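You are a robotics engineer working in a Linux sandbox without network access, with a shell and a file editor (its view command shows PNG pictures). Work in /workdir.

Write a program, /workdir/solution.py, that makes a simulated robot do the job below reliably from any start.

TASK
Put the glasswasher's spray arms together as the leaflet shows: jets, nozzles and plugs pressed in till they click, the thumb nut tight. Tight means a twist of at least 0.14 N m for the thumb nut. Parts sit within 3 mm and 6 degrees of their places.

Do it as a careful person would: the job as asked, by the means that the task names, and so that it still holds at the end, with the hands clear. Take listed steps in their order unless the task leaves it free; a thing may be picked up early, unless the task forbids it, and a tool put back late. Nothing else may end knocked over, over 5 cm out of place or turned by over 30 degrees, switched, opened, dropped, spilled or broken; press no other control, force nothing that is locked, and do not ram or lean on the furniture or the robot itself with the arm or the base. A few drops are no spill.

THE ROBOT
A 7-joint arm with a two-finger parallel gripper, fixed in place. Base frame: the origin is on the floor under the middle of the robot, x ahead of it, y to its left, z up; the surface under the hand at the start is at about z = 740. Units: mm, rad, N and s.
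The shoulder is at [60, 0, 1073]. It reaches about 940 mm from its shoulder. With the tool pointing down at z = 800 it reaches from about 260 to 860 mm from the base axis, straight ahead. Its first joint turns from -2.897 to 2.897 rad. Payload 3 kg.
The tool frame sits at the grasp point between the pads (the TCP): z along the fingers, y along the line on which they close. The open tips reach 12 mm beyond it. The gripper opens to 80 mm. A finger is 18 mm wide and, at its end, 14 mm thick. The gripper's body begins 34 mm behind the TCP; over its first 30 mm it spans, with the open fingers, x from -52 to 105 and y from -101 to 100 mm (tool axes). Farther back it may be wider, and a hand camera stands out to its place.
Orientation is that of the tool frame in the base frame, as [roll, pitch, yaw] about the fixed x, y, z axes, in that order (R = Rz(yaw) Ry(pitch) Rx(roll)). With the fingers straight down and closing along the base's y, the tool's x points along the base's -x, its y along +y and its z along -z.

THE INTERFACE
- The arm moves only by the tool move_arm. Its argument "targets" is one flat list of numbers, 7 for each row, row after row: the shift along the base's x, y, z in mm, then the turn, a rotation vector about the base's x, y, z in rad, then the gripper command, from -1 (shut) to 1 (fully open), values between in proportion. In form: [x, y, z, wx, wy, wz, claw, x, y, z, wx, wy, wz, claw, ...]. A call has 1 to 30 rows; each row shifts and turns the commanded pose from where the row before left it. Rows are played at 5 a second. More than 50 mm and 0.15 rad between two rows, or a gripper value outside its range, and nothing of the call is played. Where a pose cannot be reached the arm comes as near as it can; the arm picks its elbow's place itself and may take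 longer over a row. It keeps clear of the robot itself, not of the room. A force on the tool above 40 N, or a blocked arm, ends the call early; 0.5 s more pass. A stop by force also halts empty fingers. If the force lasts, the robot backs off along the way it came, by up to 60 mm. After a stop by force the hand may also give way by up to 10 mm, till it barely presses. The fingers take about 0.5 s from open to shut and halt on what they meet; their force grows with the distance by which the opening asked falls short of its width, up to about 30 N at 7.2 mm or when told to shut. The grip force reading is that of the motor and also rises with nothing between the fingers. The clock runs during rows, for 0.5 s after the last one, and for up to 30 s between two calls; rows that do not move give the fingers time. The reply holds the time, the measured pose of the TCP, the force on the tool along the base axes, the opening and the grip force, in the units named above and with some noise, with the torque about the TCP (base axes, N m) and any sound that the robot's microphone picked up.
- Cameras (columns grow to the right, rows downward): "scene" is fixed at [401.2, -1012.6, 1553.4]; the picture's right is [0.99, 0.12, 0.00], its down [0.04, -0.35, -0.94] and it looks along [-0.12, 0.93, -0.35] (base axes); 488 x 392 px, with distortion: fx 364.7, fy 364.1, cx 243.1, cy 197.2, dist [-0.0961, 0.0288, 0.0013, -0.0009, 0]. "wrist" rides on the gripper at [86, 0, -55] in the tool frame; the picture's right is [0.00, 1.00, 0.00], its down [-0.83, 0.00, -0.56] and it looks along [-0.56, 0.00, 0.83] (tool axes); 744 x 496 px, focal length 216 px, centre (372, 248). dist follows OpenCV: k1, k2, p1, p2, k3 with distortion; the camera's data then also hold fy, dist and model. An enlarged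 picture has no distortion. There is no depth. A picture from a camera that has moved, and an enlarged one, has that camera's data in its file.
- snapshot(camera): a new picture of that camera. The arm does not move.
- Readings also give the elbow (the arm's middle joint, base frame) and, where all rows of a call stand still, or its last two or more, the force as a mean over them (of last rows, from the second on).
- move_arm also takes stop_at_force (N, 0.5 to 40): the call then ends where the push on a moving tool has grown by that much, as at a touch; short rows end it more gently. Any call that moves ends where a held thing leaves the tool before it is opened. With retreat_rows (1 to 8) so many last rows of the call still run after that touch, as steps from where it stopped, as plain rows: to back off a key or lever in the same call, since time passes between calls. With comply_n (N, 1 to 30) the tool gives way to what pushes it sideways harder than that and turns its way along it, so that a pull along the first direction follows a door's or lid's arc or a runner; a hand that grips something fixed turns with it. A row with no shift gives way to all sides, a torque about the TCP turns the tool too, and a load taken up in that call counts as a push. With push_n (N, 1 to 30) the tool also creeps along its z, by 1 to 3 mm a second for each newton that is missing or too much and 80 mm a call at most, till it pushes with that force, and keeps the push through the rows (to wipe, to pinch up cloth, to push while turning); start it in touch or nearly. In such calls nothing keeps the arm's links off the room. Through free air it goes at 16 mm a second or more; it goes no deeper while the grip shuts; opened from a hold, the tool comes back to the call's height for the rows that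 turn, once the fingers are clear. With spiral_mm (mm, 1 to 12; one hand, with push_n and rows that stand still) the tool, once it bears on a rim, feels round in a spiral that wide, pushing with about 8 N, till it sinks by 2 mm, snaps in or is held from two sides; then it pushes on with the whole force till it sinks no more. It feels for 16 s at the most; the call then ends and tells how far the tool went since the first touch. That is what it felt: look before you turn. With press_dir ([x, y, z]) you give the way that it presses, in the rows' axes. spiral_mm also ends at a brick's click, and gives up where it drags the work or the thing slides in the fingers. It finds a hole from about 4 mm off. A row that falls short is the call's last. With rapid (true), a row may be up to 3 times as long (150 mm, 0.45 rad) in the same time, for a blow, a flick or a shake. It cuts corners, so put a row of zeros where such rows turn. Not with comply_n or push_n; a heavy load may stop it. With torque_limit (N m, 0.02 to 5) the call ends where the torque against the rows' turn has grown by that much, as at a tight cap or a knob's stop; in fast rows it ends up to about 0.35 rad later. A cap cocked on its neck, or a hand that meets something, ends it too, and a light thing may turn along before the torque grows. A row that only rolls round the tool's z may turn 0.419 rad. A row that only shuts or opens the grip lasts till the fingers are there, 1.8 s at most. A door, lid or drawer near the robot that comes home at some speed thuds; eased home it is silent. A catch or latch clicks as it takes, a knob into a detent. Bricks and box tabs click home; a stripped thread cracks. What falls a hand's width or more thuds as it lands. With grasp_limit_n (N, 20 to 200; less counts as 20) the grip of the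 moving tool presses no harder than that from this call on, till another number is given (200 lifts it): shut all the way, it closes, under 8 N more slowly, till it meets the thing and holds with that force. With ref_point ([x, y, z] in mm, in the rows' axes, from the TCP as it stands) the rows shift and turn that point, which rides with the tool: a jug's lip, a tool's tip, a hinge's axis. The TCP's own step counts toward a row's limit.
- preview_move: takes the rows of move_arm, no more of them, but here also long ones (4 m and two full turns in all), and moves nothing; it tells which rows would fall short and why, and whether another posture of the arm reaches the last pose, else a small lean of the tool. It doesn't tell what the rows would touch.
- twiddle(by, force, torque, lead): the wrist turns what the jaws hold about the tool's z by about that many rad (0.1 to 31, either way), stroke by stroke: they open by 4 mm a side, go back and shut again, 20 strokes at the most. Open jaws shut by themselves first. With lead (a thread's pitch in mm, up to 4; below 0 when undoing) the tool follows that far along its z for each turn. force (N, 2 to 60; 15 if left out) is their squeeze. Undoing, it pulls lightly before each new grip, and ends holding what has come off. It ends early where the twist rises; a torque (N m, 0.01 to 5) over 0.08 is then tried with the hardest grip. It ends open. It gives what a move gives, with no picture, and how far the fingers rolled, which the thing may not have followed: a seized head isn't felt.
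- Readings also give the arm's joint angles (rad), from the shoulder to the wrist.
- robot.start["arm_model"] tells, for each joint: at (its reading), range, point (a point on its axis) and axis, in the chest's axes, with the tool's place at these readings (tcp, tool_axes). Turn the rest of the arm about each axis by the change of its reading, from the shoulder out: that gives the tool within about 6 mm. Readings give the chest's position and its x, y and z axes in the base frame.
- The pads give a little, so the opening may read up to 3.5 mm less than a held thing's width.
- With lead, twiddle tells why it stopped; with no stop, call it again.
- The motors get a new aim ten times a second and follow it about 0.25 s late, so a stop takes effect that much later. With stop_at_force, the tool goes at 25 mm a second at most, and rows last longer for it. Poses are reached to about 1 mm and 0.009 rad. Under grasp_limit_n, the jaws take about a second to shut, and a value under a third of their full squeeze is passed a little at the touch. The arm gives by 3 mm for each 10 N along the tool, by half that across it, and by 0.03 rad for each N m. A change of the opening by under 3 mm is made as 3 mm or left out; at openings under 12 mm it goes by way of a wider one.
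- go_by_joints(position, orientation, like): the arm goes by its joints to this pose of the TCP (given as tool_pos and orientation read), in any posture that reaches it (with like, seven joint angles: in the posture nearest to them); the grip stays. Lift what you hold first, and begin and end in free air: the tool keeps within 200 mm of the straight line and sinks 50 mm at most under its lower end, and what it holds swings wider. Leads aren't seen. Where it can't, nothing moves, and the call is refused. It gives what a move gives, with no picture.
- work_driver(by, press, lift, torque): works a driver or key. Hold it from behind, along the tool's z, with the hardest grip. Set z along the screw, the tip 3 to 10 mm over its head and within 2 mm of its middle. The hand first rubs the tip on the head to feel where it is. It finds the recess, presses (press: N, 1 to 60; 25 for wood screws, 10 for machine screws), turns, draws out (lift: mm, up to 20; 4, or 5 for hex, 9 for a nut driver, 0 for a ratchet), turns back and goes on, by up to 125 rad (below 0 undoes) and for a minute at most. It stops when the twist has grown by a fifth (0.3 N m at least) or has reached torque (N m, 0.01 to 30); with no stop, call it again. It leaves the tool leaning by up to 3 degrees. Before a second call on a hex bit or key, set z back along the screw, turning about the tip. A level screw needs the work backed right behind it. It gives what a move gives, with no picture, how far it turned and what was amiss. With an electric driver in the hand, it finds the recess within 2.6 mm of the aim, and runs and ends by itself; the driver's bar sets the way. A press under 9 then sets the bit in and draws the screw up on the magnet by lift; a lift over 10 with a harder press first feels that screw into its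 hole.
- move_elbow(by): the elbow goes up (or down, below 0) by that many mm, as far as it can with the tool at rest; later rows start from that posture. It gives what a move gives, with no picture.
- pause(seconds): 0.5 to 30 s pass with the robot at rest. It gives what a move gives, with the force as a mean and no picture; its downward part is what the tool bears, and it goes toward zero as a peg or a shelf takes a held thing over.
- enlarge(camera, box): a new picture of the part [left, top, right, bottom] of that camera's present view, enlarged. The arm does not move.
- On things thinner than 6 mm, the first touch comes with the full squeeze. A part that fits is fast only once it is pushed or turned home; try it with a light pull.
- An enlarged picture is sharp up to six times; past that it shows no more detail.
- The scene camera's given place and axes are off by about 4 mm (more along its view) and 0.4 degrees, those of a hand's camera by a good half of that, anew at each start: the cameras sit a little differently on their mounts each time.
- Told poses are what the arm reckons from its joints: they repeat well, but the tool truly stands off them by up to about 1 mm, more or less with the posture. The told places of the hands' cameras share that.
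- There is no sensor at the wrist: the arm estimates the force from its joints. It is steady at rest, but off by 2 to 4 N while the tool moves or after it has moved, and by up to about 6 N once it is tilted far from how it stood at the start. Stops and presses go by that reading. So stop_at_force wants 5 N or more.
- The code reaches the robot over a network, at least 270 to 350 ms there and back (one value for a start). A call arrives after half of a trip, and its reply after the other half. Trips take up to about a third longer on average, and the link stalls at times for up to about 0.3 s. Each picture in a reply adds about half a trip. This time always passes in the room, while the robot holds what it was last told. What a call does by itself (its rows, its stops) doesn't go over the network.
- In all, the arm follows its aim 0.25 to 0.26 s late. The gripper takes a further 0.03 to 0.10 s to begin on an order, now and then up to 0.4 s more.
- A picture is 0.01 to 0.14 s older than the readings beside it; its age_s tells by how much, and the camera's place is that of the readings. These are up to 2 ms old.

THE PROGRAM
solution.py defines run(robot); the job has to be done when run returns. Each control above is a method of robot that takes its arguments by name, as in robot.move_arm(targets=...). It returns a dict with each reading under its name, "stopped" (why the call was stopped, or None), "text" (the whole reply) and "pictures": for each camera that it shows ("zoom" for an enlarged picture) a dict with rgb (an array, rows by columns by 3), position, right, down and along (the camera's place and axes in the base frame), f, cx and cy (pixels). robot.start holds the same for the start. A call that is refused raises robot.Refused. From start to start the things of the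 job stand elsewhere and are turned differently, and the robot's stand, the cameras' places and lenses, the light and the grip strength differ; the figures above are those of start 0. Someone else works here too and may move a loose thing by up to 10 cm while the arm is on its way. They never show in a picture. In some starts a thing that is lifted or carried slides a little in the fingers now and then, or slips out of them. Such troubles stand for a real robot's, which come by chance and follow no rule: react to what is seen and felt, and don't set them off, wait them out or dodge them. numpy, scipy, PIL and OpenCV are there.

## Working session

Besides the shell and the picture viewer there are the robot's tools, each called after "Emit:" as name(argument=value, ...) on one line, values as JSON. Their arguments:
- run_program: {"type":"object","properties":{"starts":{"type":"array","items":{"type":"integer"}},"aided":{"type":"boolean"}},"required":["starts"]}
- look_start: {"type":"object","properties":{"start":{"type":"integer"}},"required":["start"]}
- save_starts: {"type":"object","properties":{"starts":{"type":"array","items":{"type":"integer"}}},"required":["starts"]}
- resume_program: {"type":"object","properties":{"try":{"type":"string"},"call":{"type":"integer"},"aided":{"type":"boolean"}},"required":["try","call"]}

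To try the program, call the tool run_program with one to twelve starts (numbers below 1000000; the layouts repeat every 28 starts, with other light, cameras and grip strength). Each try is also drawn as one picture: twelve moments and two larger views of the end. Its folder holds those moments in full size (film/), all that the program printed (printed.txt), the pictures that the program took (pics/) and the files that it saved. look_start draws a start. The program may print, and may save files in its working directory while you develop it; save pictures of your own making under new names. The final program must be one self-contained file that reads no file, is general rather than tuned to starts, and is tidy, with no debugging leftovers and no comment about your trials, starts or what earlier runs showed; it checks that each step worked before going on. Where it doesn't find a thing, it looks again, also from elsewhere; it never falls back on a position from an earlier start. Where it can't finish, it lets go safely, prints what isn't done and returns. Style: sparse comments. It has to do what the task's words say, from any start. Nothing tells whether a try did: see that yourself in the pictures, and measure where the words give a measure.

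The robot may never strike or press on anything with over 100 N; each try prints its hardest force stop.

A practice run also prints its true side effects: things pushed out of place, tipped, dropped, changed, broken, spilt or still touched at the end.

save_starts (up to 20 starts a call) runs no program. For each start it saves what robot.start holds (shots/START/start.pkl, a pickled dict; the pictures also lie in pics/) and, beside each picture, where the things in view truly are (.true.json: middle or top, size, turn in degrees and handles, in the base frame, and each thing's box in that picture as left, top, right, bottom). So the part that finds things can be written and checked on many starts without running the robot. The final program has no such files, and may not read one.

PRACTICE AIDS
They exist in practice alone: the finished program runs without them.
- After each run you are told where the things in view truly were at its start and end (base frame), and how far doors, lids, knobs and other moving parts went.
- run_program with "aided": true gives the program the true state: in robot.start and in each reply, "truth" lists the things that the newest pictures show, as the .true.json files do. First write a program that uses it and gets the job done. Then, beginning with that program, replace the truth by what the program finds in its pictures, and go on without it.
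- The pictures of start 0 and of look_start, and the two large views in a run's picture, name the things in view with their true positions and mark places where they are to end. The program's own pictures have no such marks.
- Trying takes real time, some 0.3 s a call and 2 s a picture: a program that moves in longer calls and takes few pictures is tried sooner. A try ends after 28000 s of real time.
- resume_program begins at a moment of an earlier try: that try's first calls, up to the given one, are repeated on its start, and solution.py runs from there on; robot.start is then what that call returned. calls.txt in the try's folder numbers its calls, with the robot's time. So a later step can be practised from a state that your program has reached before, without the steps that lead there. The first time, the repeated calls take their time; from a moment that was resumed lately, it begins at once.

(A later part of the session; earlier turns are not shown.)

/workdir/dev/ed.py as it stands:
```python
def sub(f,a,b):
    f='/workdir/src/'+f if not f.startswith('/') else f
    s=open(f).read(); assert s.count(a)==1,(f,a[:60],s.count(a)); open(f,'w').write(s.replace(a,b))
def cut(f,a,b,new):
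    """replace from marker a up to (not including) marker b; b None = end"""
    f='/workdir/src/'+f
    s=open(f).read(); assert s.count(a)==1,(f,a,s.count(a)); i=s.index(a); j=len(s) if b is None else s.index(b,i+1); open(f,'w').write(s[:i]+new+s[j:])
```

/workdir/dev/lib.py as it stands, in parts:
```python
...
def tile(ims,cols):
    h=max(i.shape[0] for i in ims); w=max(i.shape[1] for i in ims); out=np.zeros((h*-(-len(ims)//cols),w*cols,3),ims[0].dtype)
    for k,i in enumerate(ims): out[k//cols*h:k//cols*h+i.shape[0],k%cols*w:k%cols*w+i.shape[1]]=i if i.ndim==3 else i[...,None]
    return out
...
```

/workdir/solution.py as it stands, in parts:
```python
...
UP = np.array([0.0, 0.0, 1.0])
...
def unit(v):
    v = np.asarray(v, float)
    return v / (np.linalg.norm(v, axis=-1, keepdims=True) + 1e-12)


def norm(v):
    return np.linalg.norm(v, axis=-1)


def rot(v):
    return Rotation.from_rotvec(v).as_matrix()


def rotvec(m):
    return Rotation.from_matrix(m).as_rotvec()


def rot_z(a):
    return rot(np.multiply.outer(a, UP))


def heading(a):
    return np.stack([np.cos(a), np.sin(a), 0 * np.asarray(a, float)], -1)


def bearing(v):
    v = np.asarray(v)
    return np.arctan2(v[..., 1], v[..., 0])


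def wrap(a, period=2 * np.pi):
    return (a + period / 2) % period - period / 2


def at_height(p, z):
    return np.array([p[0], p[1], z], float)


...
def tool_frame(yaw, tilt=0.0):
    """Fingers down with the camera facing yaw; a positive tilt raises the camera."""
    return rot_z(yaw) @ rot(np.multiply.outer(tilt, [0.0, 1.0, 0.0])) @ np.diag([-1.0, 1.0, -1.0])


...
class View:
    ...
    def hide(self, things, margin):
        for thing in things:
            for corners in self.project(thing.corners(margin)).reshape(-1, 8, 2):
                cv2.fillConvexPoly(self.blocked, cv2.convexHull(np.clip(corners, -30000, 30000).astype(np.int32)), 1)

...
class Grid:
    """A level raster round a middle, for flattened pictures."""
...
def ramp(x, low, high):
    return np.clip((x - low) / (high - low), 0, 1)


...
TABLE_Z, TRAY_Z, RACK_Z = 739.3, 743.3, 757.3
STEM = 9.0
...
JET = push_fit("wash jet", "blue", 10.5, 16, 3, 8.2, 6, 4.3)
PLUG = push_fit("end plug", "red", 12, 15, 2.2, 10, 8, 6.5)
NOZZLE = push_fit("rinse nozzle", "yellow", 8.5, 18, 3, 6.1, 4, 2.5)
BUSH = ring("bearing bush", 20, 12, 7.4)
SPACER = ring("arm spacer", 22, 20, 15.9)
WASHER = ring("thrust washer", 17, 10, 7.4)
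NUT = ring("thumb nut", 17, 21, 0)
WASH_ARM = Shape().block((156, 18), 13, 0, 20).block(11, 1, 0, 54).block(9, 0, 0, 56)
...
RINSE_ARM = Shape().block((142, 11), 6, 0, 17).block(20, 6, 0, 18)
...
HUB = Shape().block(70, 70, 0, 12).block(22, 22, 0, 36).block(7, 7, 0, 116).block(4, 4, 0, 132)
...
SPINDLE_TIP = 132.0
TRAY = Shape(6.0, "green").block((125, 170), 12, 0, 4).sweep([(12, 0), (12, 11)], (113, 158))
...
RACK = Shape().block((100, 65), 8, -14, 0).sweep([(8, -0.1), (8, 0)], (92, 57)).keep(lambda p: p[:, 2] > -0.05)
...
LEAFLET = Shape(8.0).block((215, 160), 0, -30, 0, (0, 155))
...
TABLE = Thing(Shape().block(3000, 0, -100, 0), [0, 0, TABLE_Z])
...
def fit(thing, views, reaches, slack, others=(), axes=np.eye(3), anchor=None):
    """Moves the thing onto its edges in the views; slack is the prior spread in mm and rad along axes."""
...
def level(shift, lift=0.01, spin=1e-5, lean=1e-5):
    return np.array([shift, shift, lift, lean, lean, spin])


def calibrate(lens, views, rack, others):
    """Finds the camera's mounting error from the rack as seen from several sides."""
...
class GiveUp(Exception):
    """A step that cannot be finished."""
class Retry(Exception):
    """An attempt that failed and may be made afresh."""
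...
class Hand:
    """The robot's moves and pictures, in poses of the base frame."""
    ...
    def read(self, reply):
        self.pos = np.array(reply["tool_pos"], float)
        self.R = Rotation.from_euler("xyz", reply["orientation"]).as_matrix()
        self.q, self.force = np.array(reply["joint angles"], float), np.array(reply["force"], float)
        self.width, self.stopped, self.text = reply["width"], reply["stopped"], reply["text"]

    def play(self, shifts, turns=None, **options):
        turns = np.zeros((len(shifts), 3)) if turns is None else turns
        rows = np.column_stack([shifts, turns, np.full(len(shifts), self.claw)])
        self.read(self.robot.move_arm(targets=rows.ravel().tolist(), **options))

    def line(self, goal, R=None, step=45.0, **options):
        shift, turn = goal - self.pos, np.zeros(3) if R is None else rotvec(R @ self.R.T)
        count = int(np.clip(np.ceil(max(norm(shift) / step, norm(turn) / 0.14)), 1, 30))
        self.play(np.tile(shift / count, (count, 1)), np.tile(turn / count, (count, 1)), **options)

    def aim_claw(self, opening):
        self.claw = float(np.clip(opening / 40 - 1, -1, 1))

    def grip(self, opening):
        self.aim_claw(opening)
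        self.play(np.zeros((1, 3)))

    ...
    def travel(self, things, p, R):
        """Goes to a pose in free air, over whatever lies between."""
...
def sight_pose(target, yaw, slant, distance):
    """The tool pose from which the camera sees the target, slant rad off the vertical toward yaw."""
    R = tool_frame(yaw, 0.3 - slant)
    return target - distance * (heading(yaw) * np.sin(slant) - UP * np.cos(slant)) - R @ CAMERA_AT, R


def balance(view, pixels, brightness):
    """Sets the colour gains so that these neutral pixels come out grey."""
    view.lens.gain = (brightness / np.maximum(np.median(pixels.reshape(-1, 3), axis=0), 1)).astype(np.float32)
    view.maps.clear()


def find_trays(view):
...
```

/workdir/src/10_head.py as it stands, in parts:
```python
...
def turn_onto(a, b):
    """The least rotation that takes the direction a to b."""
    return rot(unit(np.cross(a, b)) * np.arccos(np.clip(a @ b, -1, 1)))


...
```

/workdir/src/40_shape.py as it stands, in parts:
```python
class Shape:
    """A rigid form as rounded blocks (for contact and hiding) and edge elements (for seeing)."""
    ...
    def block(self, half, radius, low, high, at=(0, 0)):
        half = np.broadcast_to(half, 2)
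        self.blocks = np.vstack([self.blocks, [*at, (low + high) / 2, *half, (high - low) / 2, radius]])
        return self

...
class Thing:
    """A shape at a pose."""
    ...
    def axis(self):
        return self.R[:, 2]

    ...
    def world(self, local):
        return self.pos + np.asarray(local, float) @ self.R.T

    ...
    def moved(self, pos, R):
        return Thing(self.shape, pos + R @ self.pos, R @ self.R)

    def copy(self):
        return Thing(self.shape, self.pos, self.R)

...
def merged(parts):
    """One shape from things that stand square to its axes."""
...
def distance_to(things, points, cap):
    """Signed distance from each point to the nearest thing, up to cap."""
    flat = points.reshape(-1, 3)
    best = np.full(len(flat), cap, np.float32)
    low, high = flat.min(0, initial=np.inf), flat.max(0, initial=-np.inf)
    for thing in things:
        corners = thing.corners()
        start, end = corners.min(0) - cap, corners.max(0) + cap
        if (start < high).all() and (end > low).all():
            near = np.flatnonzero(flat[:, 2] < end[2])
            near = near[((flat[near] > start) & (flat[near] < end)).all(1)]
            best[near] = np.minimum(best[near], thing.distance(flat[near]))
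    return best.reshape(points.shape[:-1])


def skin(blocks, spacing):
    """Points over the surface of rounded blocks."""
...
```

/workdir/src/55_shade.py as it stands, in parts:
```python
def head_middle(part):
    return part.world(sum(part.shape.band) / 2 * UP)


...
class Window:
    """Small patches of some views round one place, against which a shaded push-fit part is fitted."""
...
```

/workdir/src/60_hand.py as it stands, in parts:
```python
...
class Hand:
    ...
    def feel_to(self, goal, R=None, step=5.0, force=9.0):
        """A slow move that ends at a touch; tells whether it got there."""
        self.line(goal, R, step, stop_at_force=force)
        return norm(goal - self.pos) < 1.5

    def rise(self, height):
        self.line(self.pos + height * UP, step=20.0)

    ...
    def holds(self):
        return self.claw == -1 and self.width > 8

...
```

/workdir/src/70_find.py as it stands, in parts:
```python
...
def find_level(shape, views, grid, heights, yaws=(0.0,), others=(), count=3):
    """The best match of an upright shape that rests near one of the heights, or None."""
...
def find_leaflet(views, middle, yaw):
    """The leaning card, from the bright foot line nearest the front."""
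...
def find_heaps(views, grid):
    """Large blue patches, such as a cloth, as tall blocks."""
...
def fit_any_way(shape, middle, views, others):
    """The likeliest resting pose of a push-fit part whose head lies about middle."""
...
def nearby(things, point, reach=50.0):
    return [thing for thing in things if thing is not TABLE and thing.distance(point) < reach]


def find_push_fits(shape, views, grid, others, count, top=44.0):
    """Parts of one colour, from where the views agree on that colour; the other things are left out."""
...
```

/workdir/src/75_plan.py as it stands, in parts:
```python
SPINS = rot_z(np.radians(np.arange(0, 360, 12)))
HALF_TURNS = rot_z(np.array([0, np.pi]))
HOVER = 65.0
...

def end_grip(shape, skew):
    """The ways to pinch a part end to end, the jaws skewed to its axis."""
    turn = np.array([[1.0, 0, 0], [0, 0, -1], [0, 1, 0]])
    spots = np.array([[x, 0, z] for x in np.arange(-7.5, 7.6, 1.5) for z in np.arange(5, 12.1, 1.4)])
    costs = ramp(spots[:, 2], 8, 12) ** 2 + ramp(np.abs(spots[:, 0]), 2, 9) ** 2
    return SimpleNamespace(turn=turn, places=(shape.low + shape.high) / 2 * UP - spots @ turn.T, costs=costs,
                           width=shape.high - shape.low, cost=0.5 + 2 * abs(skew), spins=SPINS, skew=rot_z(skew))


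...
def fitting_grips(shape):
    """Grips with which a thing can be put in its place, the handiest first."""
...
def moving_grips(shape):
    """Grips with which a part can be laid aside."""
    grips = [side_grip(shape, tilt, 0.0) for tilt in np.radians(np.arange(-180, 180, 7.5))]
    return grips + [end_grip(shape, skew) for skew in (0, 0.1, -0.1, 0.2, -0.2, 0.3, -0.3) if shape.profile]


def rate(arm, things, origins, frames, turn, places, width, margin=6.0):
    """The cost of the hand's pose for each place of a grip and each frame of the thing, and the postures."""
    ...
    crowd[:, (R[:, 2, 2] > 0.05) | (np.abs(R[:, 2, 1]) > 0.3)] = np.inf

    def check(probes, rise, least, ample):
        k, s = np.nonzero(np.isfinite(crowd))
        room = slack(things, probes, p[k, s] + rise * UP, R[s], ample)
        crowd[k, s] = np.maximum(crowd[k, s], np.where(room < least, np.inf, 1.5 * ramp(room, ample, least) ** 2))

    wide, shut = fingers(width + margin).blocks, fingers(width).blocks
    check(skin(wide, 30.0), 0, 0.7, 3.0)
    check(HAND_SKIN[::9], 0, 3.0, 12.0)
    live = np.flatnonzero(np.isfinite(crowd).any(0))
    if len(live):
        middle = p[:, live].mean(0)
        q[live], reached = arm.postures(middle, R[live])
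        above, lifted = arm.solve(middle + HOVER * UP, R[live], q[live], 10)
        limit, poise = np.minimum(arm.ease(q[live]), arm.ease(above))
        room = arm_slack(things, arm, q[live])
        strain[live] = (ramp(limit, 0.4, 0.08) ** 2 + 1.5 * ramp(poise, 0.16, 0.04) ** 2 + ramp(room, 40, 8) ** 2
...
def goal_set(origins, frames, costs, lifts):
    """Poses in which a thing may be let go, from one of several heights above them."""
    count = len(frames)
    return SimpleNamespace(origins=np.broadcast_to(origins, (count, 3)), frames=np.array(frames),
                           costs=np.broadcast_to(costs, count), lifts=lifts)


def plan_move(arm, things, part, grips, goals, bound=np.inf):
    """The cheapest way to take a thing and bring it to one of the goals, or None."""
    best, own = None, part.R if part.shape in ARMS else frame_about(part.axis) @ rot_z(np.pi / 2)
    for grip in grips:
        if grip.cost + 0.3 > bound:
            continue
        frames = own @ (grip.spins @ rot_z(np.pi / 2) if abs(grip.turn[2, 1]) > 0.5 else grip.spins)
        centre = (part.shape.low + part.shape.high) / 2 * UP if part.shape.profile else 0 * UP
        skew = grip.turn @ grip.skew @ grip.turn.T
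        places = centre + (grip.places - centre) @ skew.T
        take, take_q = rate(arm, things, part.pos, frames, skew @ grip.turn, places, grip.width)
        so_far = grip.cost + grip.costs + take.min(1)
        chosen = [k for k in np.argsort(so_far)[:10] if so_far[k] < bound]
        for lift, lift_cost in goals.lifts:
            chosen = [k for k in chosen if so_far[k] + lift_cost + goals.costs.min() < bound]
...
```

```bash
cd /workdir && python3 - <<'E'
exec(open('dev/ed.py').read())
sub('75_plan.py','def end_grip(shape, skew):','def end_grip(shape, sign, skew):')
sub('75_plan.py','turn = np.array([[1.0, 0, 0], [0, 0, -1], [0, 1, 0]])','turn = np.array([[0.0, 0, 1], [sign, 0, 0], [0, sign, 0]])')
sub('75_plan.py','''    return grips + [end_grip(shape, skew) for skew in (0, 0.1, -0.1, 0.2, -0.2, 0.3, -0.3) if shape.profile]''',
'''    skews = (0, 0.1, -0.1, 0.2, -0.2, 0.3, -0.3) if shape.profile else ()
    return grips + [end_grip(shape, sign, skew) for skew in skews for sign in (1, -1)]''')
sub('75_plan.py','own @ (grip.spins @ rot_z(np.pi / 2) if abs(grip.turn[2, 1]) > 0.5 else grip.spins)','own @ grip.spins')
sub('75_plan.py','''    check(skin(wide, 30.0), 0, 0.7, 3.0)
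''','''    if not np.isfinite(crowd).any():
        return crowd, q
    check(skin(wide, 30.0), 0, 0.7, 3.0)
''')
sub('40_shape.py','flat.min(0, initial=np.inf), flat.max(0, initial=-np.inf)','flat.min(0, initial=1e9), flat.max(0, initial=-1e9)')
open('src/80_bench.py','w').write('''TOUR = ((0.0, 0.5, 430), (-1.4, 0.5, 420), (-1.4, -0.4, 200), (1.6, -0.4, 200), (1.6, 0.5, 420), (3.0, 0.3, 430))
SCAN = ((0.0, 0.65), (-1.4, 0.6), (1.5, 0.6), (0.1, -0.35), (2.9, 0.45))


def box(middle, half, yaw=0.0, height=40.0):
    return Thing(Shape().block(half, 0, 0, height), at_height(middle, TABLE_Z), rot_z(yaw))


class Bench:
    """What is known about the things on the table, and the looking that keeps it up to date."""

    def __init__(self, hand):
        self.hand, self.foot = hand, at_height(hand.arm.shoulder, 0)
        self.fixtures, self.trays, self.rack = [TABLE], [], None
        self.loose, self.wanted, self.missed_at = [], dict(KIT), None
        self.stand, self.mounted = None, []

    def placed(self, part):
        return part.moved(self.stand.pos, self.stand.R)

    def things(self, *but):
        every = self.fixtures + self.loose + [self.placed(part) for part in self.mounted]
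        return [thing for thing in every if thing not in but]

    def add_mounted(self, part):
        self.mounted.append(part)
        self.stand.shape = merged(self.mounted)

    def go_to_see(self, middle, yaw, slant, distance):
        try:
            self.hand.travel(self.things(), *sight_pose(middle, bearing(middle - self.foot) + yaw, slant, distance))
        except Retry:
            return False
        return True

    def find_both_trays(self):
        hand, trays = self.hand, []
        first = bearing(hand.pos - self.foot)
        for turn in (0, -0.5, 0.5, -1.0, 1.0, -1.6, -2.2):
            try:
                hand.travel([TABLE], self.foot + 420 * heading(first + turn) + 1240 * UP, tool_frame(first + turn, 0.05))
            except Retry:
                continue
            view = hand.look()
            balance(view, view.raw[465:])
            trays += [tray for tray in find_trays(view) if all(norm(tray.pos - other.pos) > 150 for other in trays)]
            if len(trays) == 2:
                return view, sorted(trays, key=lambda tray: wrap(bearing(tray.pos - self.foot) - first))
        raise GiveUp("the two trays were not found")

    def survey(self):
        hand = self.hand
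        wide, (parts_tray, arms_tray) = self.find_both_trays()
        between, yaw, back = (parts_tray.pos + arms_tray.pos) / 2, parts_tray.yaw, parts_tray.R[:, 1]
        wides, centres, hub, leaflet = [wide], [], None, None
        for middle, turn in (((between + arms_tray.pos) / 2, 0.0), (between, -0.7), (between, 0.7)):
            if not (hub and leaflet) and self.go_to_see(middle, turn, 0.3, 540):
                wides.append(hand.look())
                centres.append(hand.look(box(between + 110 * back, 260, yaw).corners()))
                hub = find_level(HUB, centres + wides, Grid(between, 300, 2.5, yaw), [TABLE_Z])
                leaflet = find_leaflet(centres + wides, between + 220 * back + 100 * parts_tray.R[:, 0], yaw)
        if not hub:
            raise GiveUp("the hub was not found")
        arm_views = [hand.look(box(arms_tray.pos, (150, 190), arms_tray.yaw).corners()), *wides]
        self.stand = hub
        self.add_mounted(Thing(HUB, np.zeros(3)))
        self.fixtures += [leaflet] * bool(leaflet) + find_heaps(wides, Grid(between + 200 * back, (700, 450), 6, yaw))
        rack = find_level(RACK, wides, Grid(parts_tray.pos, (170, 220), 3, yaw), [RACK_Z], yaw + np.radians(range(-10, 11, 2)))
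        far, near, holes = [], [], rack.pos if rack else parts_tray.world(RACK_IN_TRAY)
        for turn, slant, distance in TOUR:
            if distance > 300 and self.go_to_see(parts_tray.pos, turn, slant, distance):
                far.append(hand.look(box(parts_tray.pos, (205, 250), yaw).corners()))
            elif distance < 300 and self.go_to_see(holes, turn, slant, distance):
                near.append(hand.look(box(holes, (130, 100), yaw).corners()))
        yaws = yaw + np.radians(np.r_[-10:11:2, 170:191:2])
        self.rack = find_level(RACK, far[:1], Grid(parts_tray.pos, (170, 220), 2, yaw), [RACK_Z], yaws)
        if not self.rack:
            raise GiveUp("the rack was not found")
        calibrate(hand.lens, far + near, self.rack, [])
        for view in centres + arm_views:
            view.mount(hand.lens.error)
        square = rot_z(yaw + wrap(self.rack.yaw - yaw, np.pi))
        self.trays = [fit(Thing(TRAY, self.rack.pos - square @ RACK_IN_TRAY, square), far + near, (3, 2, 1), level(1, spin=0.01)),
                      fit(arms_tray, arm_views, (12, 8, 5, 3, 2), level(15, spin=0.1))]
        self.fixtures += [self.rack, *self.trays]
        self.stand = find_level(self.stand.shape, centres, Grid(hub.pos, 110, 2), [TABLE_Z]) or hub
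        self.gather(arm_views, box(arms_tray.pos, (200, 240), arms_tray.yaw), ARMS)
        self.gather(far + near, box(parts_tray.pos, (290, 320), yaw), [shape for shape in KIT if shape not in ARMS])
        for shape in KIT:
            self.search(shape)

    def missing(self, shape):
        return self.wanted[shape] - sum(thing.shape is shape for thing in self.loose)

    def gather(self, views, area, shapes, top=44.0):
        """Finds afresh the loose things of these shapes in an area."""
        half = area.shape.blocks[0, 3:5]
        self.loose = [thing for thing in self.loose
                      if thing.shape not in shapes or (np.abs(area.local(thing.pos)[:2]) > half - 15).any()]
        for shape in shapes:
            if self.missing(shape) <= 0 or not views:
                continue
            others = self.things()
            if shape.profile:
                found = find_push_fits(shape, views, Grid(area.pos, half, 2, area.yaw), others, self.missing(shape), top)
            elif shape in ARMS:
                found = [find_level(shape, views, Grid(area.pos, half + 120, 2.5, area.yaw), [TRAY_Z - 2],
                                    np.radians(np.arange(0, 180, 1.5)), others)]
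            else:
                found = [find_level(shape, views, Grid(area.pos, half + 25, 1.5, area.yaw), [TABLE_Z, TRAY_Z, RACK_Z],
                                    others=others, count=5)]
            self.loose += [thing for thing in found if thing and thing.support > 0.45]

    def scan(self, middle, half, shapes=None):
        """Looks at an area from several sides and finds afresh what lies in it."""
        area, views = box(middle, half), []
        for turn, slant in SCAN:
            if len(views) < 4 and self.go_to_see(area.pos + 12 * UP, turn, slant, 120 + 1.15 * half):
                views.append(self.hand.look(area.corners()))
        if len(views) > 1:
            self.follow_rack(views, area.pos, half + 30)
            self.gather(views, area, shapes or [shape for shape in KIT if shape not in ARMS], 125.0 if shapes else 44.0)

    def search(self, shape):
        """Looks over the table till no thing of this shape is missing."""
        places = [(self.missed_at, 170)] * (self.missed_at is not None)
        places += [(tray.pos + along * tray.R[:, 1], 200) for tray in self.trays[::-1 if shape in ARMS else 1] for along in (-90, 90)]
        places.insert(-2, (self.stand.pos, 230))
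        for middle, half in places:
            if self.missing(shape) > 0:
                known, self.loose = self.loose, self.loose[:]
                self.scan(middle, half, [shape])
                self.loose += [thing for thing in known if thing not in self.loose and self.missing(shape) > 0
                               and all(norm(thing.pos - other.pos) > 15 for other in self.loose)]

    def follow_rack(self, views, point, reach):
        if self.rack.distance(point) < reach:
            others = [thing for thing in self.loose if self.rack.distance(thing.pos) < 60]
            trial = fit(self.rack.copy(), views, (4, 2.5, 1.5, 1), level(3, spin=0.02), others)
            if trial.support > 0.55:
                tray = self.trays[0]
                tray.pos, tray.R = trial.world(self.rack.local(tray.pos)), trial.R @ self.rack.R.T @ tray.R
                self.rack.pos, self.rack.R = trial.pos, trial.R

    def follow_loose(self, part, views):
        """Brings a loose thing's pose up to date from close pictures; False where it isn't as believed."""
        shape, others = part.shape, nearby(self.things(part), part.pos, 170 if part.shape in ARMS else 60)
        if shape.profile:
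            lean = 1e-5 if abs(part.axis[2]) > 0.99999 else 0.06
            trial = Window(shape, head_middle(part), views, others, 0.7).fit(part.copy(), 6, level(2, 0.4, lean, lean))
            good = trial.support > 0.75
        else:
            trial = fit(part.copy(), views, (5, 3, 2, 1.5, 1, 1), level(5, 0.7, 0.04 if shape in ARMS else 1e-5), others)
            good = trial.support > 0.5
        if good:
            part.pos, part.R, part.support = trial.pos, trial.R, trial.support
        return good

    def follow_stand(self, views, held=()):
        """Brings the pose of the hub, and of what is on it, up to date from close pictures."""
        turning = any(part.shape is WASH_ARM for part in self.mounted)
        stand, best = self.stand, None
        for turn in (0, 0.07, -0.07, 0.15, -0.15) if turning else (0,):
            trial = Thing(stand.shape, stand.pos, rot_z(stand.yaw + turn))
            fit(trial, views, (5, 3, 2, 1.5, 1, 0.8), level(4, 1.0, 0.1 if turning else 1e-5, 0.003), held)
            best = trial if best is None or trial.support > best.support else best
            if best.support > 0.6:
                break
        if best.support > 0.42:
            self.stand = best
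        return best.support > 0.42

    def find_stand(self):
        """Finds the hub afresh after it has been moved or turned."""
        turning = any(part.shape is WASH_ARM for part in self.mounted)
        yaws = self.stand.yaw + (np.radians(np.arange(-90, 90, 2)) if turning else np.zeros(1))
        views, area = [], box(self.stand.pos, 210, height=130)
        for turn in (0.0, -1.3, 1.3):
            if self.go_to_see(self.stand.pos + 70 * UP, turn, 0.4, 380):
                views.append(self.hand.look(area.corners()))
                found = find_level(self.stand.shape, views, Grid(area.pos, 290, 2.5), [TABLE_Z], yaws, count=5)
                if found and found.support > 0.45:
                    self.stand = found
                    return
        raise Retry("the hub was not found")


''')
open('src/90_job.py','w').write('''PUSH_FIT_LIFTS = ((1.0, 0.0), (3.0, 0.15), (4.5, 0.45))
RING_LIFTS = ((0.7, 0.0), (5.0, 0.15), (11.0, 0.35), (22.0, 0.9), (35.0, 1.6), (52.0, 2.4))
NUT_PITCH, NUT_TORQUE = 1.25, 0.22


def seats(shape):
    """The places of a kind of part, in the frame of the hub with the wash arm along x."""
    if shape in STACK:
        return [Thing(shape, STACK[shape] * UP, rot_z(np.pi / 2 * (shape is RINSE_ARM)))]
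    bar = seats(RINSE_ARM if shape is NOZZLE else WASH_ARM)[0]
    stem = shape.profile[2][0]
    return [Thing(shape, bar.world([along, 0, bar.shape.deck])) for along, size in bar.shape.holes.items()
            if 0 < size - stem < 1]


class Job:
    """The handling of the parts, one after another."""

    def __init__(self, robot):
        self.hand = Hand(robot)
        self.bench = Bench(self.hand)

    # Choosing

    def wash_arm_turns(self):
        """Ways to lay the wash arm, dearer where holes would be hard to reach or loose parts covered."""
        bench, yaws = self.bench, np.radians(np.arange(0, 360, 10))
        spots = bench.stand.pos + np.stack([heading(yaws + k * np.pi / 2) * (125 if k % 2 else 139) for k in range(4)], 1)
        radius = norm((spots - bench.foot)[..., :2])
        costs = (2 * ramp(radius, 700, 820) ** 2 + ramp(radius, 430, 330) ** 2).sum(1)
        costs += ramp(distance_to(bench.fixtures, spots + 90 * UP, 130), 85, 30).sum(1)
        for thing in (thing for thing in bench.loose if thing.shape not in ARMS):
            along, across = np.abs(np.einsum("kij,i->jk", rot_z(yaws), thing.pos - bench.stand.pos)[:2])
            costs += 2 * ramp(np.hypot(np.maximum(along - 156, 0), across), 110, 35) ** 2
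            if thing.shape in (NOZZLE, WASHER, NUT):
                costs += ramp(np.hypot(np.maximum(across - 142, 0), along), 110, 35) ** 2
        return rot_z(yaws), costs - costs.min()

    def goals(self, shape, free):
        stand = self.bench.stand
        if shape is WASH_ARM:
            return goal_set(stand.world(free[0].pos), *self.wash_arm_turns(), ((1.0, 0.0), (3.5, 0.2)))
        spins = HALF_TURNS if shape is RINSE_ARM else SPINS
        origins = np.repeat([stand.world(seat.pos) for seat in free], len(spins), 0)
        frames = np.concatenate([rot_z(stand.yaw + seat.yaw) @ spins for seat in free])
        lifts = PUSH_FIT_LIFTS if shape.profile else RING_LIFTS[:1 if shape is NUT else None]
        return goal_set(origins, frames, 0.002 * norm((origins - stand.pos)[:, :2]), lifts)

    def free_spots(self, part):
        """The roomiest places on the trays and between them, as points on the ground."""
        bench = self.bench
        corners = np.vstack([tray.world([[x, y, 0] for x in (-95, 95) for y in (-140, 140)]) for tray in bench.trays])
        outline = cv2.convexHull(corners[:, :2].astype(np.float32))
        grid = Grid(corners.mean(0), 520, 20.0)
        points = grid.world(np.argwhere(np.ones(grid.shape)), TABLE_Z)
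        points = points[[cv2.pointPolygonTest(outline, tuple(point[:2]), False) > 0 for point in points]]
        points[distance_to(bench.trays, points + 2 * UP, 1.0) < 0, 2] = TRAY_Z
        rims = np.min([np.abs((np.abs(tray.local(points)[:, :2]) - [125, 170]).max(1)) for tray in bench.trays], 0)
        others = [thing for thing in bench.things(part, TABLE) if thing.shape is not TRAY]
        room = np.min([distance_to(others, points + rise * UP, 150.0) for rise in (8, 55, 95)], 0)
        scores = np.minimum(np.minimum(room, 45 + rims), 110) - 0.15 * np.abs(norm((points - bench.foot)[:, :2]) - 560)
        scores[(rims < 35) | (room < 35)] = -np.inf
        spots = []
        while len(spots) < 3 and np.isfinite(scores.max()):
            spots.append(points[scores.argmax()])
            scores[norm(points - spots[-1]) < 70] = -np.inf
        return spots

    def plan_aside(self, part, goals=None):
        """A plan to lay a part where it is easier to take."""
        shape, arm, things = part.shape, self.hand.arm, self.bench.things(part)
        leans = np.radians([90, 97, 104, 110, 82] if shape.profile else [0])
        yaws = np.radians(np.arange(0, 360, 30))
        for spot in self.free_spots(part):
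            rests = [Thing(shape, spot + (shape.radius * UP if shape.profile else 0), rot_z(yaw) @ rot([0, leans[0], 0])) for yaw in yaws]
            origins, frames, costs = [], [], []
            for rest in rests:
                onward = goals and plan_move(arm, things, rest, fitting_grips(shape)[8:11] if shape.profile else fitting_grips(shape), goals)
                for lean in leans if onward or not goals else ():
                    frame = rot_z(rest.yaw if not shape.profile else bearing(rest.axis)) @ rot([0, lean, 0])
                    sink = (skin(shape.blocks, 3.0) @ frame[2]).min()
                    origins += [spot - sink * UP] * 2
                    frames += list(frame @ HALF_TURNS)
                    costs += [2.5 * abs(lean - leans[0]) + (0.5 * onward.cost if goals else 0)] * 2
            plan = frames and plan_move(arm, things, part, moving_grips(shape), goal_set(origins, frames, costs, ((0.8, 0.0), (3.0, 0.4))))
            if plan:
                plan.seat, plan.ground = None, spot[2]
                return plan
        return None

    def choose(self, shape, free):
        """The best next move toward getting one more part of this shape into a free seat."""
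        bench, goals, best = self.bench, self.goals(shape, free), None
        if not any(thing.shape is shape for thing in bench.loose):
            bench.search(shape)
        parts = sorted((thing for thing in bench.loose if thing.shape is shape), key=lambda thing: -thing.axis[2])
        if not parts:
            raise Retry(f"no {shape.name} was found")
        for part in parts:
            if not best or best.cost > 1.2:
                best = plan_move(self.hand.arm, bench.things(part), part, fitting_grips(shape), goals,
                                 best.cost if best else np.inf) or best
        if best:
            best.seat = min(free, key=lambda seat: norm(bench.stand.world(seat.pos) - best.target.pos))
        if shape not in ARMS and (not best or best.cost > 4.0 and shape.profile):
            for part in [best.part] if best else parts:
                aside = self.plan_aside(part, goals)
                if aside and (not best or aside.cost < best.cost):
                    return aside
        if best:
            return best
        for blocker in nearby([thing for thing in bench.loose if thing not in parts], parts[0].pos, 45):
            aside = blocker.shape not in ARMS and self.plan_aside(blocker)
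            if aside:
                return aside
        bench.scan(parts[0].pos, 70)
        raise Retry(f"there is no way to take the {shape.name}")

    # Taking

    def close_up(self, thing, reach):
        return self.hand.look(thing.world(skin([[0, 0, 8, reach, reach, 16, 0]], 2 * reach)))

    def take(self, plan):
        hand, bench, part = self.hand, self.bench, plan.part
        reach = 150 if part.shape in ARMS else 42

        def pose(height):
            return part.world(plan.take_at) + height * UP, part.R @ plan.take_turn

        hand.travel(bench.things(), *pose(HOVER), plan.take_q)
        bench.missed_at, views = part.pos, [self.close_up(part, reach)]
        bench.follow_rack(views, part.pos, 25)
        if part.shape.profile:
            shown = part.views + views
            rival = fit_any_way(part.shape, head_middle(part), shown, nearby(bench.things(part), part.pos))
            if rival.support > 0.85 and rival.axis @ part.axis < np.cos(0.2):
                part.pos, part.R, part.views = rival.pos, rival.R, shown
                raise Retry("the part lies otherwise")
        hand.aim_claw(plan.width + 6)
        for height in (24, 0):
            if not bench.follow_loose(part, views):
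                hand.line(*pose(HOVER), 20.0)
                bench.scan(part.pos, 150, [part.shape] if part.shape in ARMS else None)
                raise Retry("the part is not where it was")
            hand.feel_to(*pose(height), step=4.0 if height else 2.5)
            if hand.pos[2] > pose(height)[0][2] + 2.5:
                raise Retry("the fingers met something")
            if height:
                views.append(self.close_up(part, reach))
        hand.grip(0)
        if not -4.5 < hand.width - plan.width < 2:
            raise Retry("the grip missed")
        bench.loose.remove(part)
        hand.load = plan.held.copy()
        hand.line(hand.pos + 14 * UP, step=4.0)
        self.check_load()
        hand.rise(HOVER - 14)
        self.check_load()

    def check_load(self):
        if not self.hand.holds():
            raise Retry("the part slipped out")

    def carried(self):
        return self.hand.load.moved(self.hand.pos, self.hand.R)

    def follow_load(self, view):
        """Measures how the thing sits between the pads."""
        hand, best = self.hand, None
        shape, others = hand.load.shape, nearby(self.bench.things(), hand.pos, 120)
        give = np.array([2.5, 1.0, 2.5, 0.005, 0.08, 0.005])
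        window = shape.profile and Window(shape, head_middle(self.carried()), [view], others, 0.6)
        for slide in (0, 5, 10):
            trial = self.carried()
            trial.pos = trial.pos - slide * UP
            if window:
                window.fit(trial, 8, give, hand.R)
            else:
                fit(trial, [view], (4, 2.5, 1.5, 1, 0.8), give, axes=hand.R)
            best = trial if best is None or trial.support > best.support + 0.02 else best
            if best.support > (0.9 if window else 0.65):
                break
        if best.support > (0.7 if window else 0.4):
            local = Thing(shape, (best.pos - hand.pos) @ hand.R, hand.R.T @ best.R)
            hand.load, hand.load.support = local, best.support

    # Placing

    def pose_over(self, plan, target, height):
        """The tool pose that has the held thing straight above its target."""
        load, R = self.hand.load, target.R @ plan.held.R.T
        R = turn_onto(R @ load.axis, target.axis) @ R
        if load.shape in ARMS:
            R = rot_z(wrap(target.yaw - bearing(R @ load.R[:, 0]))) @ R
        return target.pos + height * UP - R @ load.pos, R

    def lay_aside(self, plan):
        hand, bench, target = self.hand, self.bench, plan.target
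        hand.travel(bench.things(), *self.pose_over(plan, target, HOVER), plan.put_q)
        self.check_load()
        if plan.width == 2 * target.shape.radius:
            self.follow_load(hand.look(self.carried().corners(10)))
        hand.feel_to(*self.pose_over(plan, target, 12))
        hand.feel_to(*self.pose_over(plan, target, plan.lift - 0.5), step=1.5, force=6.0)
        self.check_load()
        if self.carried().pos[2] > target.pos[2] + 8:
            raise Retry("the place is not free")
        self.let_go(plan.width)
        bench.missed_at = target.pos
        bench.scan(target.pos, 70)

    def let_go(self, width):
        hand = self.hand
        hand.grip(width + 6)
        hand.load = None
        hand.line(hand.pos + 20 * UP, step=7.0)
        hand.rise(35)

    def bring(self, plan):
        """Lines the held thing up over its seat and lowers it as far as it goes freely."""
        hand, bench, seat = self.hand, self.bench, plan.seat
        shape, spin = seat.shape, bench.stand.R.T @ plan.target.R
        entry = STEM if shape.profile else SPINDLE_TIP - seat.pos[2]
        reach = 48 if shape.profile else 150 if shape in ARMS else 75

        def pose(height):
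            return self.pose_over(plan, Thing(shape, bench.stand.world(seat.pos), bench.stand.R @ spin), height)

        def look():
            around = bench.stand.world(seat.pos + skin([[0, 0, 0, reach, reach, 10, 0]], 2 * reach))
            view = hand.look(np.vstack([around, self.carried().corners(6)]))
            self.follow_load(view)
            return view, self.carried()

        p, R = pose(entry + 40)
        hand.travel(bench.things(), p + (40 * R[:, 1] if shape in ARMS else 0), R, plan.put_q)
        self.check_load()
        view, load = look()
        if not bench.follow_stand([view], [load]):
            bench.find_stand()
            raise Retry("the hub was moved")
        view.hide([load], 1.0)
        hand.line(*pose(entry + 25), step=12.0)
        for attempt in range(4):
            if not hand.feel_to(*pose(entry + 5)) and hand.stopped:
                self.check_load()
            close, load = look()
            if not bench.follow_stand([view, close], [load]):
                hand.rise(40)
                bench.find_stand()
                raise Retry("the hub was moved")
            p, R = pose(entry + 5)
            if norm(p - hand.pos) > 3 or norm(rotvec(R @ hand.R.T)) > 0.06:
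                continue
            hand.line(*pose(entry + 2.5), step=2.0)
            if shape is NUT:
                hand.feel_to(*pose(entry - 4), step=1.0, force=6.0)
                return
            hand.feel_to(*pose(entry - 7), step=1.5, force=9.0)
            if self.height_over(seat) < entry - 4:
                hand.feel_to(*pose(plan.lift), step=1.5 if shape.profile else 3.0, force=9.0 if shape.profile else 15.0)
            self.check_load()
            if self.height_over(seat) < max(plan.lift + 2.5, 5.0):
                return
            hand.line(hand.pos + (entry + 5 - self.height_over(seat)) * UP, step=5.0)
        hand.rise(40)
        raise Retry("the part does not go in")

    def height_over(self, seat):
        return self.bench.stand.local(self.carried().pos)[2] - seat.pos[2]

    def seated(self, seat, allowance):
        """Whether a fresh picture shows the part in its seat."""
        bench, shape = self.bench, seat.shape
        part = bench.placed(seat)
        view = self.close_up(part, 150 if shape in ARMS else 50)
        bench.follow_stand([view], [part])
        part, others = bench.placed(seat), nearby(bench.things(), part.pos, 170)
        if shape.profile:
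            trial = Window(shape, head_middle(part), [view], others, 0.7).fit(part.copy(), 8, level(0.4, 3, 0.02, 0.02))
        else:
            trial = fit(part.copy(), [view], (4, 3, 2, 1.5, 1), level(1, 3, 0.1 if shape in ARMS else 1e-5), others)
        return trial.support > (0.7 if shape.profile else 0.4) and norm(trial.pos - part.pos) < allowance

    def press_home(self, seat):
        """Pushes a part into its hole with the shut fingertips till it clicks."""
        hand, bench, shape = self.hand, self.bench, seat.shape
        things, top = bench.things(), bench.stand.world(seat.pos) + (shape.high + 1) * UP
        options = []
        for tilt in (0, 0.15, -0.15, 0.3, -0.3, 0.5):
            turn = tool_frame(0.0, tilt)
            place = turn @ [8.0 * np.sign(tilt), 0, -12]
            costs, postures = rate(hand.arm, things, top, SPINS, turn, place[None], 0.0, 0.0)
            costs = costs[0] + 3 * abs(tilt) + 0.3 * (tilt != 0) + 0.1 * np.abs(postures - hand.q).max(1)
            options += [(cost, spin @ place, spin @ turn, q) for cost, spin, q in zip(costs, SPINS, postures)]
        cost, place, R, q = min(options, key=lambda option: option[0])
        if not np.isfinite(cost):
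            raise Retry("the part cannot be pressed")
        hand.aim_claw(0)
        hand.travel(things + [bench.placed(seat)], top + place + 30 * UP, R, q)
        if not self.seated(seat, 5.0):
            raise Retry("the part is not in its hole")
        top = bench.stand.world(seat.pos) + (shape.high + 1) * UP
        hand.feel_to(top + place + 4 * UP, R)
        rest, inward = hand.force[2], -unit(at_height(top - bench.stand.pos, 0)) * (norm(seat.pos[:2]) > 100)
        hand.line(top + place, R, step=1.5)
        for _ in range(14):
            if "snap" in hand.text or hand.stopped or hand.force[2] - rest > 30:
                break
            hand.play(np.tile(0.1 * inward - UP, (2, 1)))
        clicked = "snap" in hand.text
        hand.rise(45)
        return clicked

    def screw_down(self):
        hand = self.hand
        for _ in range(5):
            hand.read(hand.robot.twiddle(by=25, torque=NUT_TORQUE, lead=NUT_PITCH))
            if "torque asked" in hand.text:
                break
        hand.aim_claw(hand.width)
        self.let_go(hand.width - 6)
        return "torque asked"

    def mount(self, plan):
        bench, seat = self.bench, plan.seat
        self.bring(plan)
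        if seat.shape is WASH_ARM:
            bench.stand.R = rot_z(self.carried().yaw)
        bench.missed_at = bench.stand.world(seat.pos)
        if seat.shape is NUT:
            self.screw_down()
        else:
            self.let_go(plan.width)
        if seat.shape.profile:
            if not any(self.press_home(seat) for _ in range(2)):
                print(f"no click was heard from a {seat.shape.name}")
        elif not self.seated(seat, 3.0):
            print(f"the {seat.shape.name} is not seated")
        bench.add_mounted(seat)
        bench.wanted[seat.shape] -= 1

    def recover(self):
        """Gets the hand clear after a failed attempt; what it holds firmly stays in it."""
        hand = self.hand
        if hand.load and hand.holds():
            return
        if hand.load:
            self.bench.missed_at = hand.pos
        elif hand.claw == -1 and hand.width > 8:
            hand.grip(hand.width + 8)
        hand.load = None
        if hand.pos[2] < 880:
            hand.line(hand.pos + 20 * UP, step=7.0)
            hand.rise(45)

    def fit_all(self, shape):
        free, troubles, plan = seats(shape), 0, None
        while free:
            try:
                if not self.hand.load:
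                    plan = self.choose(shape, free)
                    self.take(plan)
                if plan.seat:
                    self.mount(plan)
                    free.remove(plan.seat)
                    troubles = 0
                else:
                    self.lay_aside(plan)
                    troubles += 1
            except Retry as trouble:
                troubles += 1
                self.recover()
                if troubles > 8:
                    raise GiveUp(str(trouble)) from None


def run(robot):
    job = Job(robot)
    try:
        job.bench.survey()
        for shape in (BUSH, WASH_ARM, JET, PLUG, SPACER, RINSE_ARM, NOZZLE, WASHER, NUT):
            job.fit_all(shape)
    except GiveUp as reason:
        print(f"Not finished: {reason}.")
    job.hand.rise(120)
''')
E
cat > dev/trace.py <<'E'


# ---- development tracing
import pickle, time, traceback, functools
np.set_printoptions(precision=2, suppress=True, linewidth=220)
_L = []
def log(*a):
    if not _L: _L.append(open('log.txt', 'w'))
    print(*a, file=_L[0], flush=True)
def _nm(t): return getattr(t.shape, 'name', 'x')
def _ds(t): return f"{_nm(t)} {t.pos.round(1)} t{np.degrees(np.arccos(np.clip(t.axis[2], -1, 1))):.0f} s{t.support:.2f}"
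_S = SimpleNamespace(n=0, clock=0, calls=0, job=None, pics=0)
def _wrap(cls, name, after=None, before=None):
    f = getattr(cls, name)
    @functools.wraps(f)
    def g(self, *a, **k):
        b = before(self, *a, **k) if before else None; t = time.process_time()
        try: r = f(self, *a, **k)
        except Retry as e:
            if not getattr(e, 'told', 0): log(f'[{_S.calls}] RETRY in {name}: {e} | {_S.job.hand.pos} w{_S.job.hand.width} {_S.job.hand.stopped}'); e.told = 1
            raise
        if after:
            m = after(self, r, b, *a, **k)
            if m: log(f'[{_S.calls}] {name}:', m, f'({time.process_time() - t:.0f}s)' if time.process_time() - t > 3 else '')
        return r
    setattr(cls, name, g)
def _read(self, r, b, reply):
    _S.calls += 1; _S.clock = reply.get('clock', 0)
    h = [l for l in reply.get('text', '').split('\n') if 'heard' in l]
    if self.stopped or h: return f'{self.pos} F{self.force} w{self.width} {(self.stopped or "")[:70]} {h or ""}'
_wrap(Hand, 'read', _read)
def _look(self, v, b, *a):
    _S.calls += 1; v.n = _S.calls
    pickle.dump((self.pos, self.R, self.width, v.told, v.f, v.centre, self.lens.error, self.lens.gain, cv2.imencode('.jpg', v.raw[..., ::-1], [1, 97])[1], _world()), open(f'v{v.n:04d}.pkl', 'wb'))
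_SH = {**{s: s.name for s in (*KIT, HUB)}, TRAY: 'tray', RACK: 'rack', LEAFLET: 'leaflet', TABLE.shape: 'table'}
def _pk(t): return t and (_SH.get(t.shape, t.shape.blocks), t.pos, t.R)
def _world():
    B = _S.job.bench
    return dict(fixtures=[_pk(t) for t in B.fixtures], loose=[_pk(t) for t in B.loose], mounted=[_pk(t) for t in B.mounted], stand=_pk(B.stand), load=_pk(B.hand.load), wanted={s.name: n for s, n in B.wanted.items()}, q=B.hand.q, err=B.hand.lens.error, gain=B.hand.lens.gain)
_wrap(Hand, 'look', _look)
def _survey(self, r, b):
    pickle.dump(_world(), open('world.pkl', 'wb'))
    return f'clock {_S.clock} cal {self.hand.lens.error} rack s{self.rack.support:.2f} hub {self.stand.pos} s{self.stand.support:.2f} fixtures {len(self.fixtures)} missing {[s.name for s in KIT if self.missing(s)]}\n  ' + '\n  '.join(_ds(t) for t in self.loose)
_wrap(Bench, 'survey', _survey)
_wrap(Bench, 'scan', lambda s, r, b, m, h, *a: f'{m} {h} new: {[_ds(t) for t in s.loose if t not in b]} gone: {[_ds(t) for t in b if t not in s.loose]}', lambda s, *a: s.loose[:])
_wrap(Bench, 'follow_loose', lambda s, r, b, p, v: f'{r} d{p.pos - b.pos} a{np.degrees(norm(rotvec(p.R @ b.R.T))):.1f} s{p.support:.2f}', lambda s, p, v: p.copy())
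_wrap(Bench, 'follow_stand', lambda s, r, b, *a: f'{r} d{s.stand.pos - b.pos} r{np.degrees(rotvec(s.stand.R @ b.R.T))} s{s.stand.support:.2f}', lambda s, *a: s.stand.copy())
_wrap(Bench, 'find_stand', lambda s, r, b: _ds(s.stand))
def _tl(R): return round(np.degrees(np.arctan2(R[2, 0], -R[2, 2])))
_wrap(Job, 'choose', lambda s, p, b, *a: f'===== clock {_S.clock} {_ds(p.part)} cost {p.cost:.2f} w{p.width} take tilt {_tl(p.part.R @ p.take_turn)} put tilt {_tl(p.target.R @ p.held.R.T)} held {p.held.pos} lift {p.lift} seat {p.seat.pos if p.seat else None} at {p.target.pos}')
_wrap(Job, 'take', lambda s, r, b, p: f'w{s.hand.width}')
_wrap(Job, 'follow_load', lambda s, r, b, v: f'd{s.hand.load.pos - b.pos} r{np.degrees(rotvec(s.hand.load.R @ b.R.T))} s{s.hand.load.support:.2f}', lambda s, v: s.hand.load.copy())
_wrap(Job, 'bring', lambda s, r, b, p: f'height {s.height_over(p.seat):.1f} F{s.hand.force}')
_wrap(Job, 'seated', lambda s, r, b, *a: str(r))
_wrap(Job, 'press_home', lambda s, r, b, *a: str(r))
for _n in ('lay_aside', 'mount'): _wrap(Job, _n)
_init = Job.__init__
def _new(self, robot): _S.job = self; _S.calls = -1; _init(self, robot)
Job.__init__ = _new
_run = run
def run(robot):
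    try: _run(robot)
    except Exception: log(traceback.format_exc()); print('EXCEPTION')
    log('END clock', _S.clock, 'cpu', round(time.process_time()))
E
cat > dev/build.sh <<'E'
#!/bin/bash
cd /workdir; cat src/*.py dev/trace.py "$@" > solution.py; python3 -c "import ast;ast.parse(open('solution.py').read())"
E
chmod +x dev/build.sh
cat > /tmp/only_survey.py <<'E'
def _run(robot):
    job=Job(robot); job.bench.survey(); pickle.dump({k:robot.start[k] for k in robot.start if k not in('pictures','truth')},open('start.pkl','wb'))
E
dev/build.sh /tmp/only_survey.py; python3 -m pyflakes solution.py 2>&1 | head
```

```text
python3.13: No module named pyflakes
```

Emit:
run_program(starts=[1,4])

```text
start 1: the program ran to its end; ended at 78 s after 26 calls; force stops 0; side effects: none; picture: runs/018_start1/film.png
truly, at the start (base frame, mm): spray arm hub middle [297.0, 482.0, 806.0], turned -65.0 degrees; wash arm middle [241.0, 652.0, 772.0], turned -139.0 degrees; rinse arm middle [160.0, 745.0, 753.0], turned 44.0 degrees; bearing bush middle [600.0, 359.0, 750.0], turned -48.0 degrees; arm spacer middle [668.0, 285.0, 754.0], turned -48.0 degrees; thrust washer middle [744.0, 268.0, 749.0], turned -177.0 degrees; wash jet middle [669.0, 458.0, 756.0], turned -18.0 degrees; wash jet middle [502.0, 221.0, 761.0], turned -48.0 degrees; wash jet middle [654.0, 372.0, 756.0], turned 132.0 degrees; wash jet middle [580.0, 109.0, 754.0], turned -64.0 degrees; wash jet middle [659.0, 347.0, 754.0], turned 146.0 degrees; wash jet middle [581.0, 415.0, 756.0], turned 122.0 degrees; end plug middle [714.0, 174.0, 752.0], turned 106.0 degrees; end plug middle [519.0, 355.0, 756.0], turned -151.0 degrees; rinse nozzle middle [486.0, 190.0, 752.0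], turned 54.0 degrees; rinse nozzle middle [550.0, 127.0, 752.0], turned 42.0 degrees
truly, at the end (base frame, mm): spray arm hub middle [297.0, 482.0, 806.0], turned -65.0 degrees; wash arm middle [241.0, 652.0, 772.0], turned -139.0 degrees; rinse arm middle [160.0, 745.0, 753.0], turned 44.0 degrees; bearing bush middle [600.0, 359.0, 750.0], turned -48.0 degrees; arm spacer middle [668.0, 285.0, 754.0], turned -48.0 degrees; thrust washer middle [744.0, 268.0, 749.0], turned -177.0 degrees; wash jet middle [669.0, 458.0, 756.0], turned -18.0 degrees; wash jet middle [502.0, 221.0, 761.0], turned -48.0 degrees; wash jet middle [654.0, 372.0, 756.0], turned 132.0 degrees; wash jet middle [580.0, 109.0, 754.0], turned -64.0 degrees; wash jet middle [659.0, 347.0, 754.0], turned 146.0 degrees; wash jet middle [581.0, 415.0, 756.0], turned 122.0 degrees; end plug middle [714.0, 174.0, 752.0], turned 106.0 degrees; end plug middle [519.0, 355.0, 756.0], turned -151.0 degrees; rinse nozzle middle [486.0, 190.0, 752.0], turned 54.0 degrees; rinse nozzle middle [550.0, 127.0, 752.0], turned 42.0 degrees

start 4: the program ran to its end; ended at 91 s after 30 calls; force stops 0; side effects: none; picture: runs/018_start4/film.png
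truly, at the start (base frame, mm): spray arm hub middle [386.0, 486.0, 806.0], turned 180.0 degrees; wash arm middle [83.0, 672.0, 772.0], turned -133.0 degrees; rinse arm middle [48.0, 719.0, 753.0], turned 46.0 degrees; bearing bush middle [535.0, 238.0, 750.0], turned 120.0 degrees; arm spacer middle [561.0, 10.0, 750.0], turned 31.0 degrees; thrust washer middle [585.0, 330.0, 749.0], turned -45.0 degrees; wash jet middle [386.0, 262.0, 751.0], turned 46.0 degrees; wash jet middle [442.0, 138.0, 761.0], turned -45.0 degrees; wash jet middle [680.0, 382.0, 752.0], turned 77.0 degrees; wash jet middle [433.0, 100.0, 760.0], turned 179.0 degrees; wash jet middle [485.0, 288.0, 755.0], turned 7.0 degrees; wash jet middle [674.0, 188.0, 754.0], turned 37.0 degrees; end plug middle [586.0, 361.0, 759.0], turned -173.0 degrees; end plug middle [709.0, 222.0, 756.0], turned -28.0 degrees; rinse nozzle middle [475.0, 171.0, 762.0], turned 167.0 degrees; rinse nozzle middle [513.0, 67.0, 762.0], turned -45.0 degrees
truly, at the end (base frame, mm): spray arm hub middle [386.0, 486.0, 806.0], turned 180.0 degrees; wash arm middle [83.0, 672.0, 772.0], turned -133.0 degrees; rinse arm middle [48.0, 719.0, 753.0], turned 46.0 degrees; bearing bush middle [535.0, 238.0, 750.0], turned 120.0 degrees; arm spacer middle [561.0, 10.0, 750.0], turned 31.0 degrees; thrust washer middle [585.0, 330.0, 749.0], turned -45.0 degrees; wash jet middle [386.0, 262.0, 751.0], turned 46.0 degrees; wash jet middle [442.0, 138.0, 761.0], turned -45.0 degrees; wash jet middle [680.0, 382.0, 752.0], turned 77.0 degrees; wash jet middle [433.0, 100.0, 760.0], turned 179.0 degrees; wash jet middle [485.0, 288.0, 755.0], turned 7.0 degrees; wash jet middle [674.0, 188.0, 754.0], turned 37.0 degrees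; end plug middle [586.0, 361.0, 759.0], turned -173.0 degrees; end plug middle [709.0, 222.0, 756.0], turned -28.0 degrees; rinse nozzle middle [475.0, 171.0, 762.0], turned 167.0 degrees; rinse nozzle middle [513.0, 67.0, 762.0], turned -45.0 degrees
```

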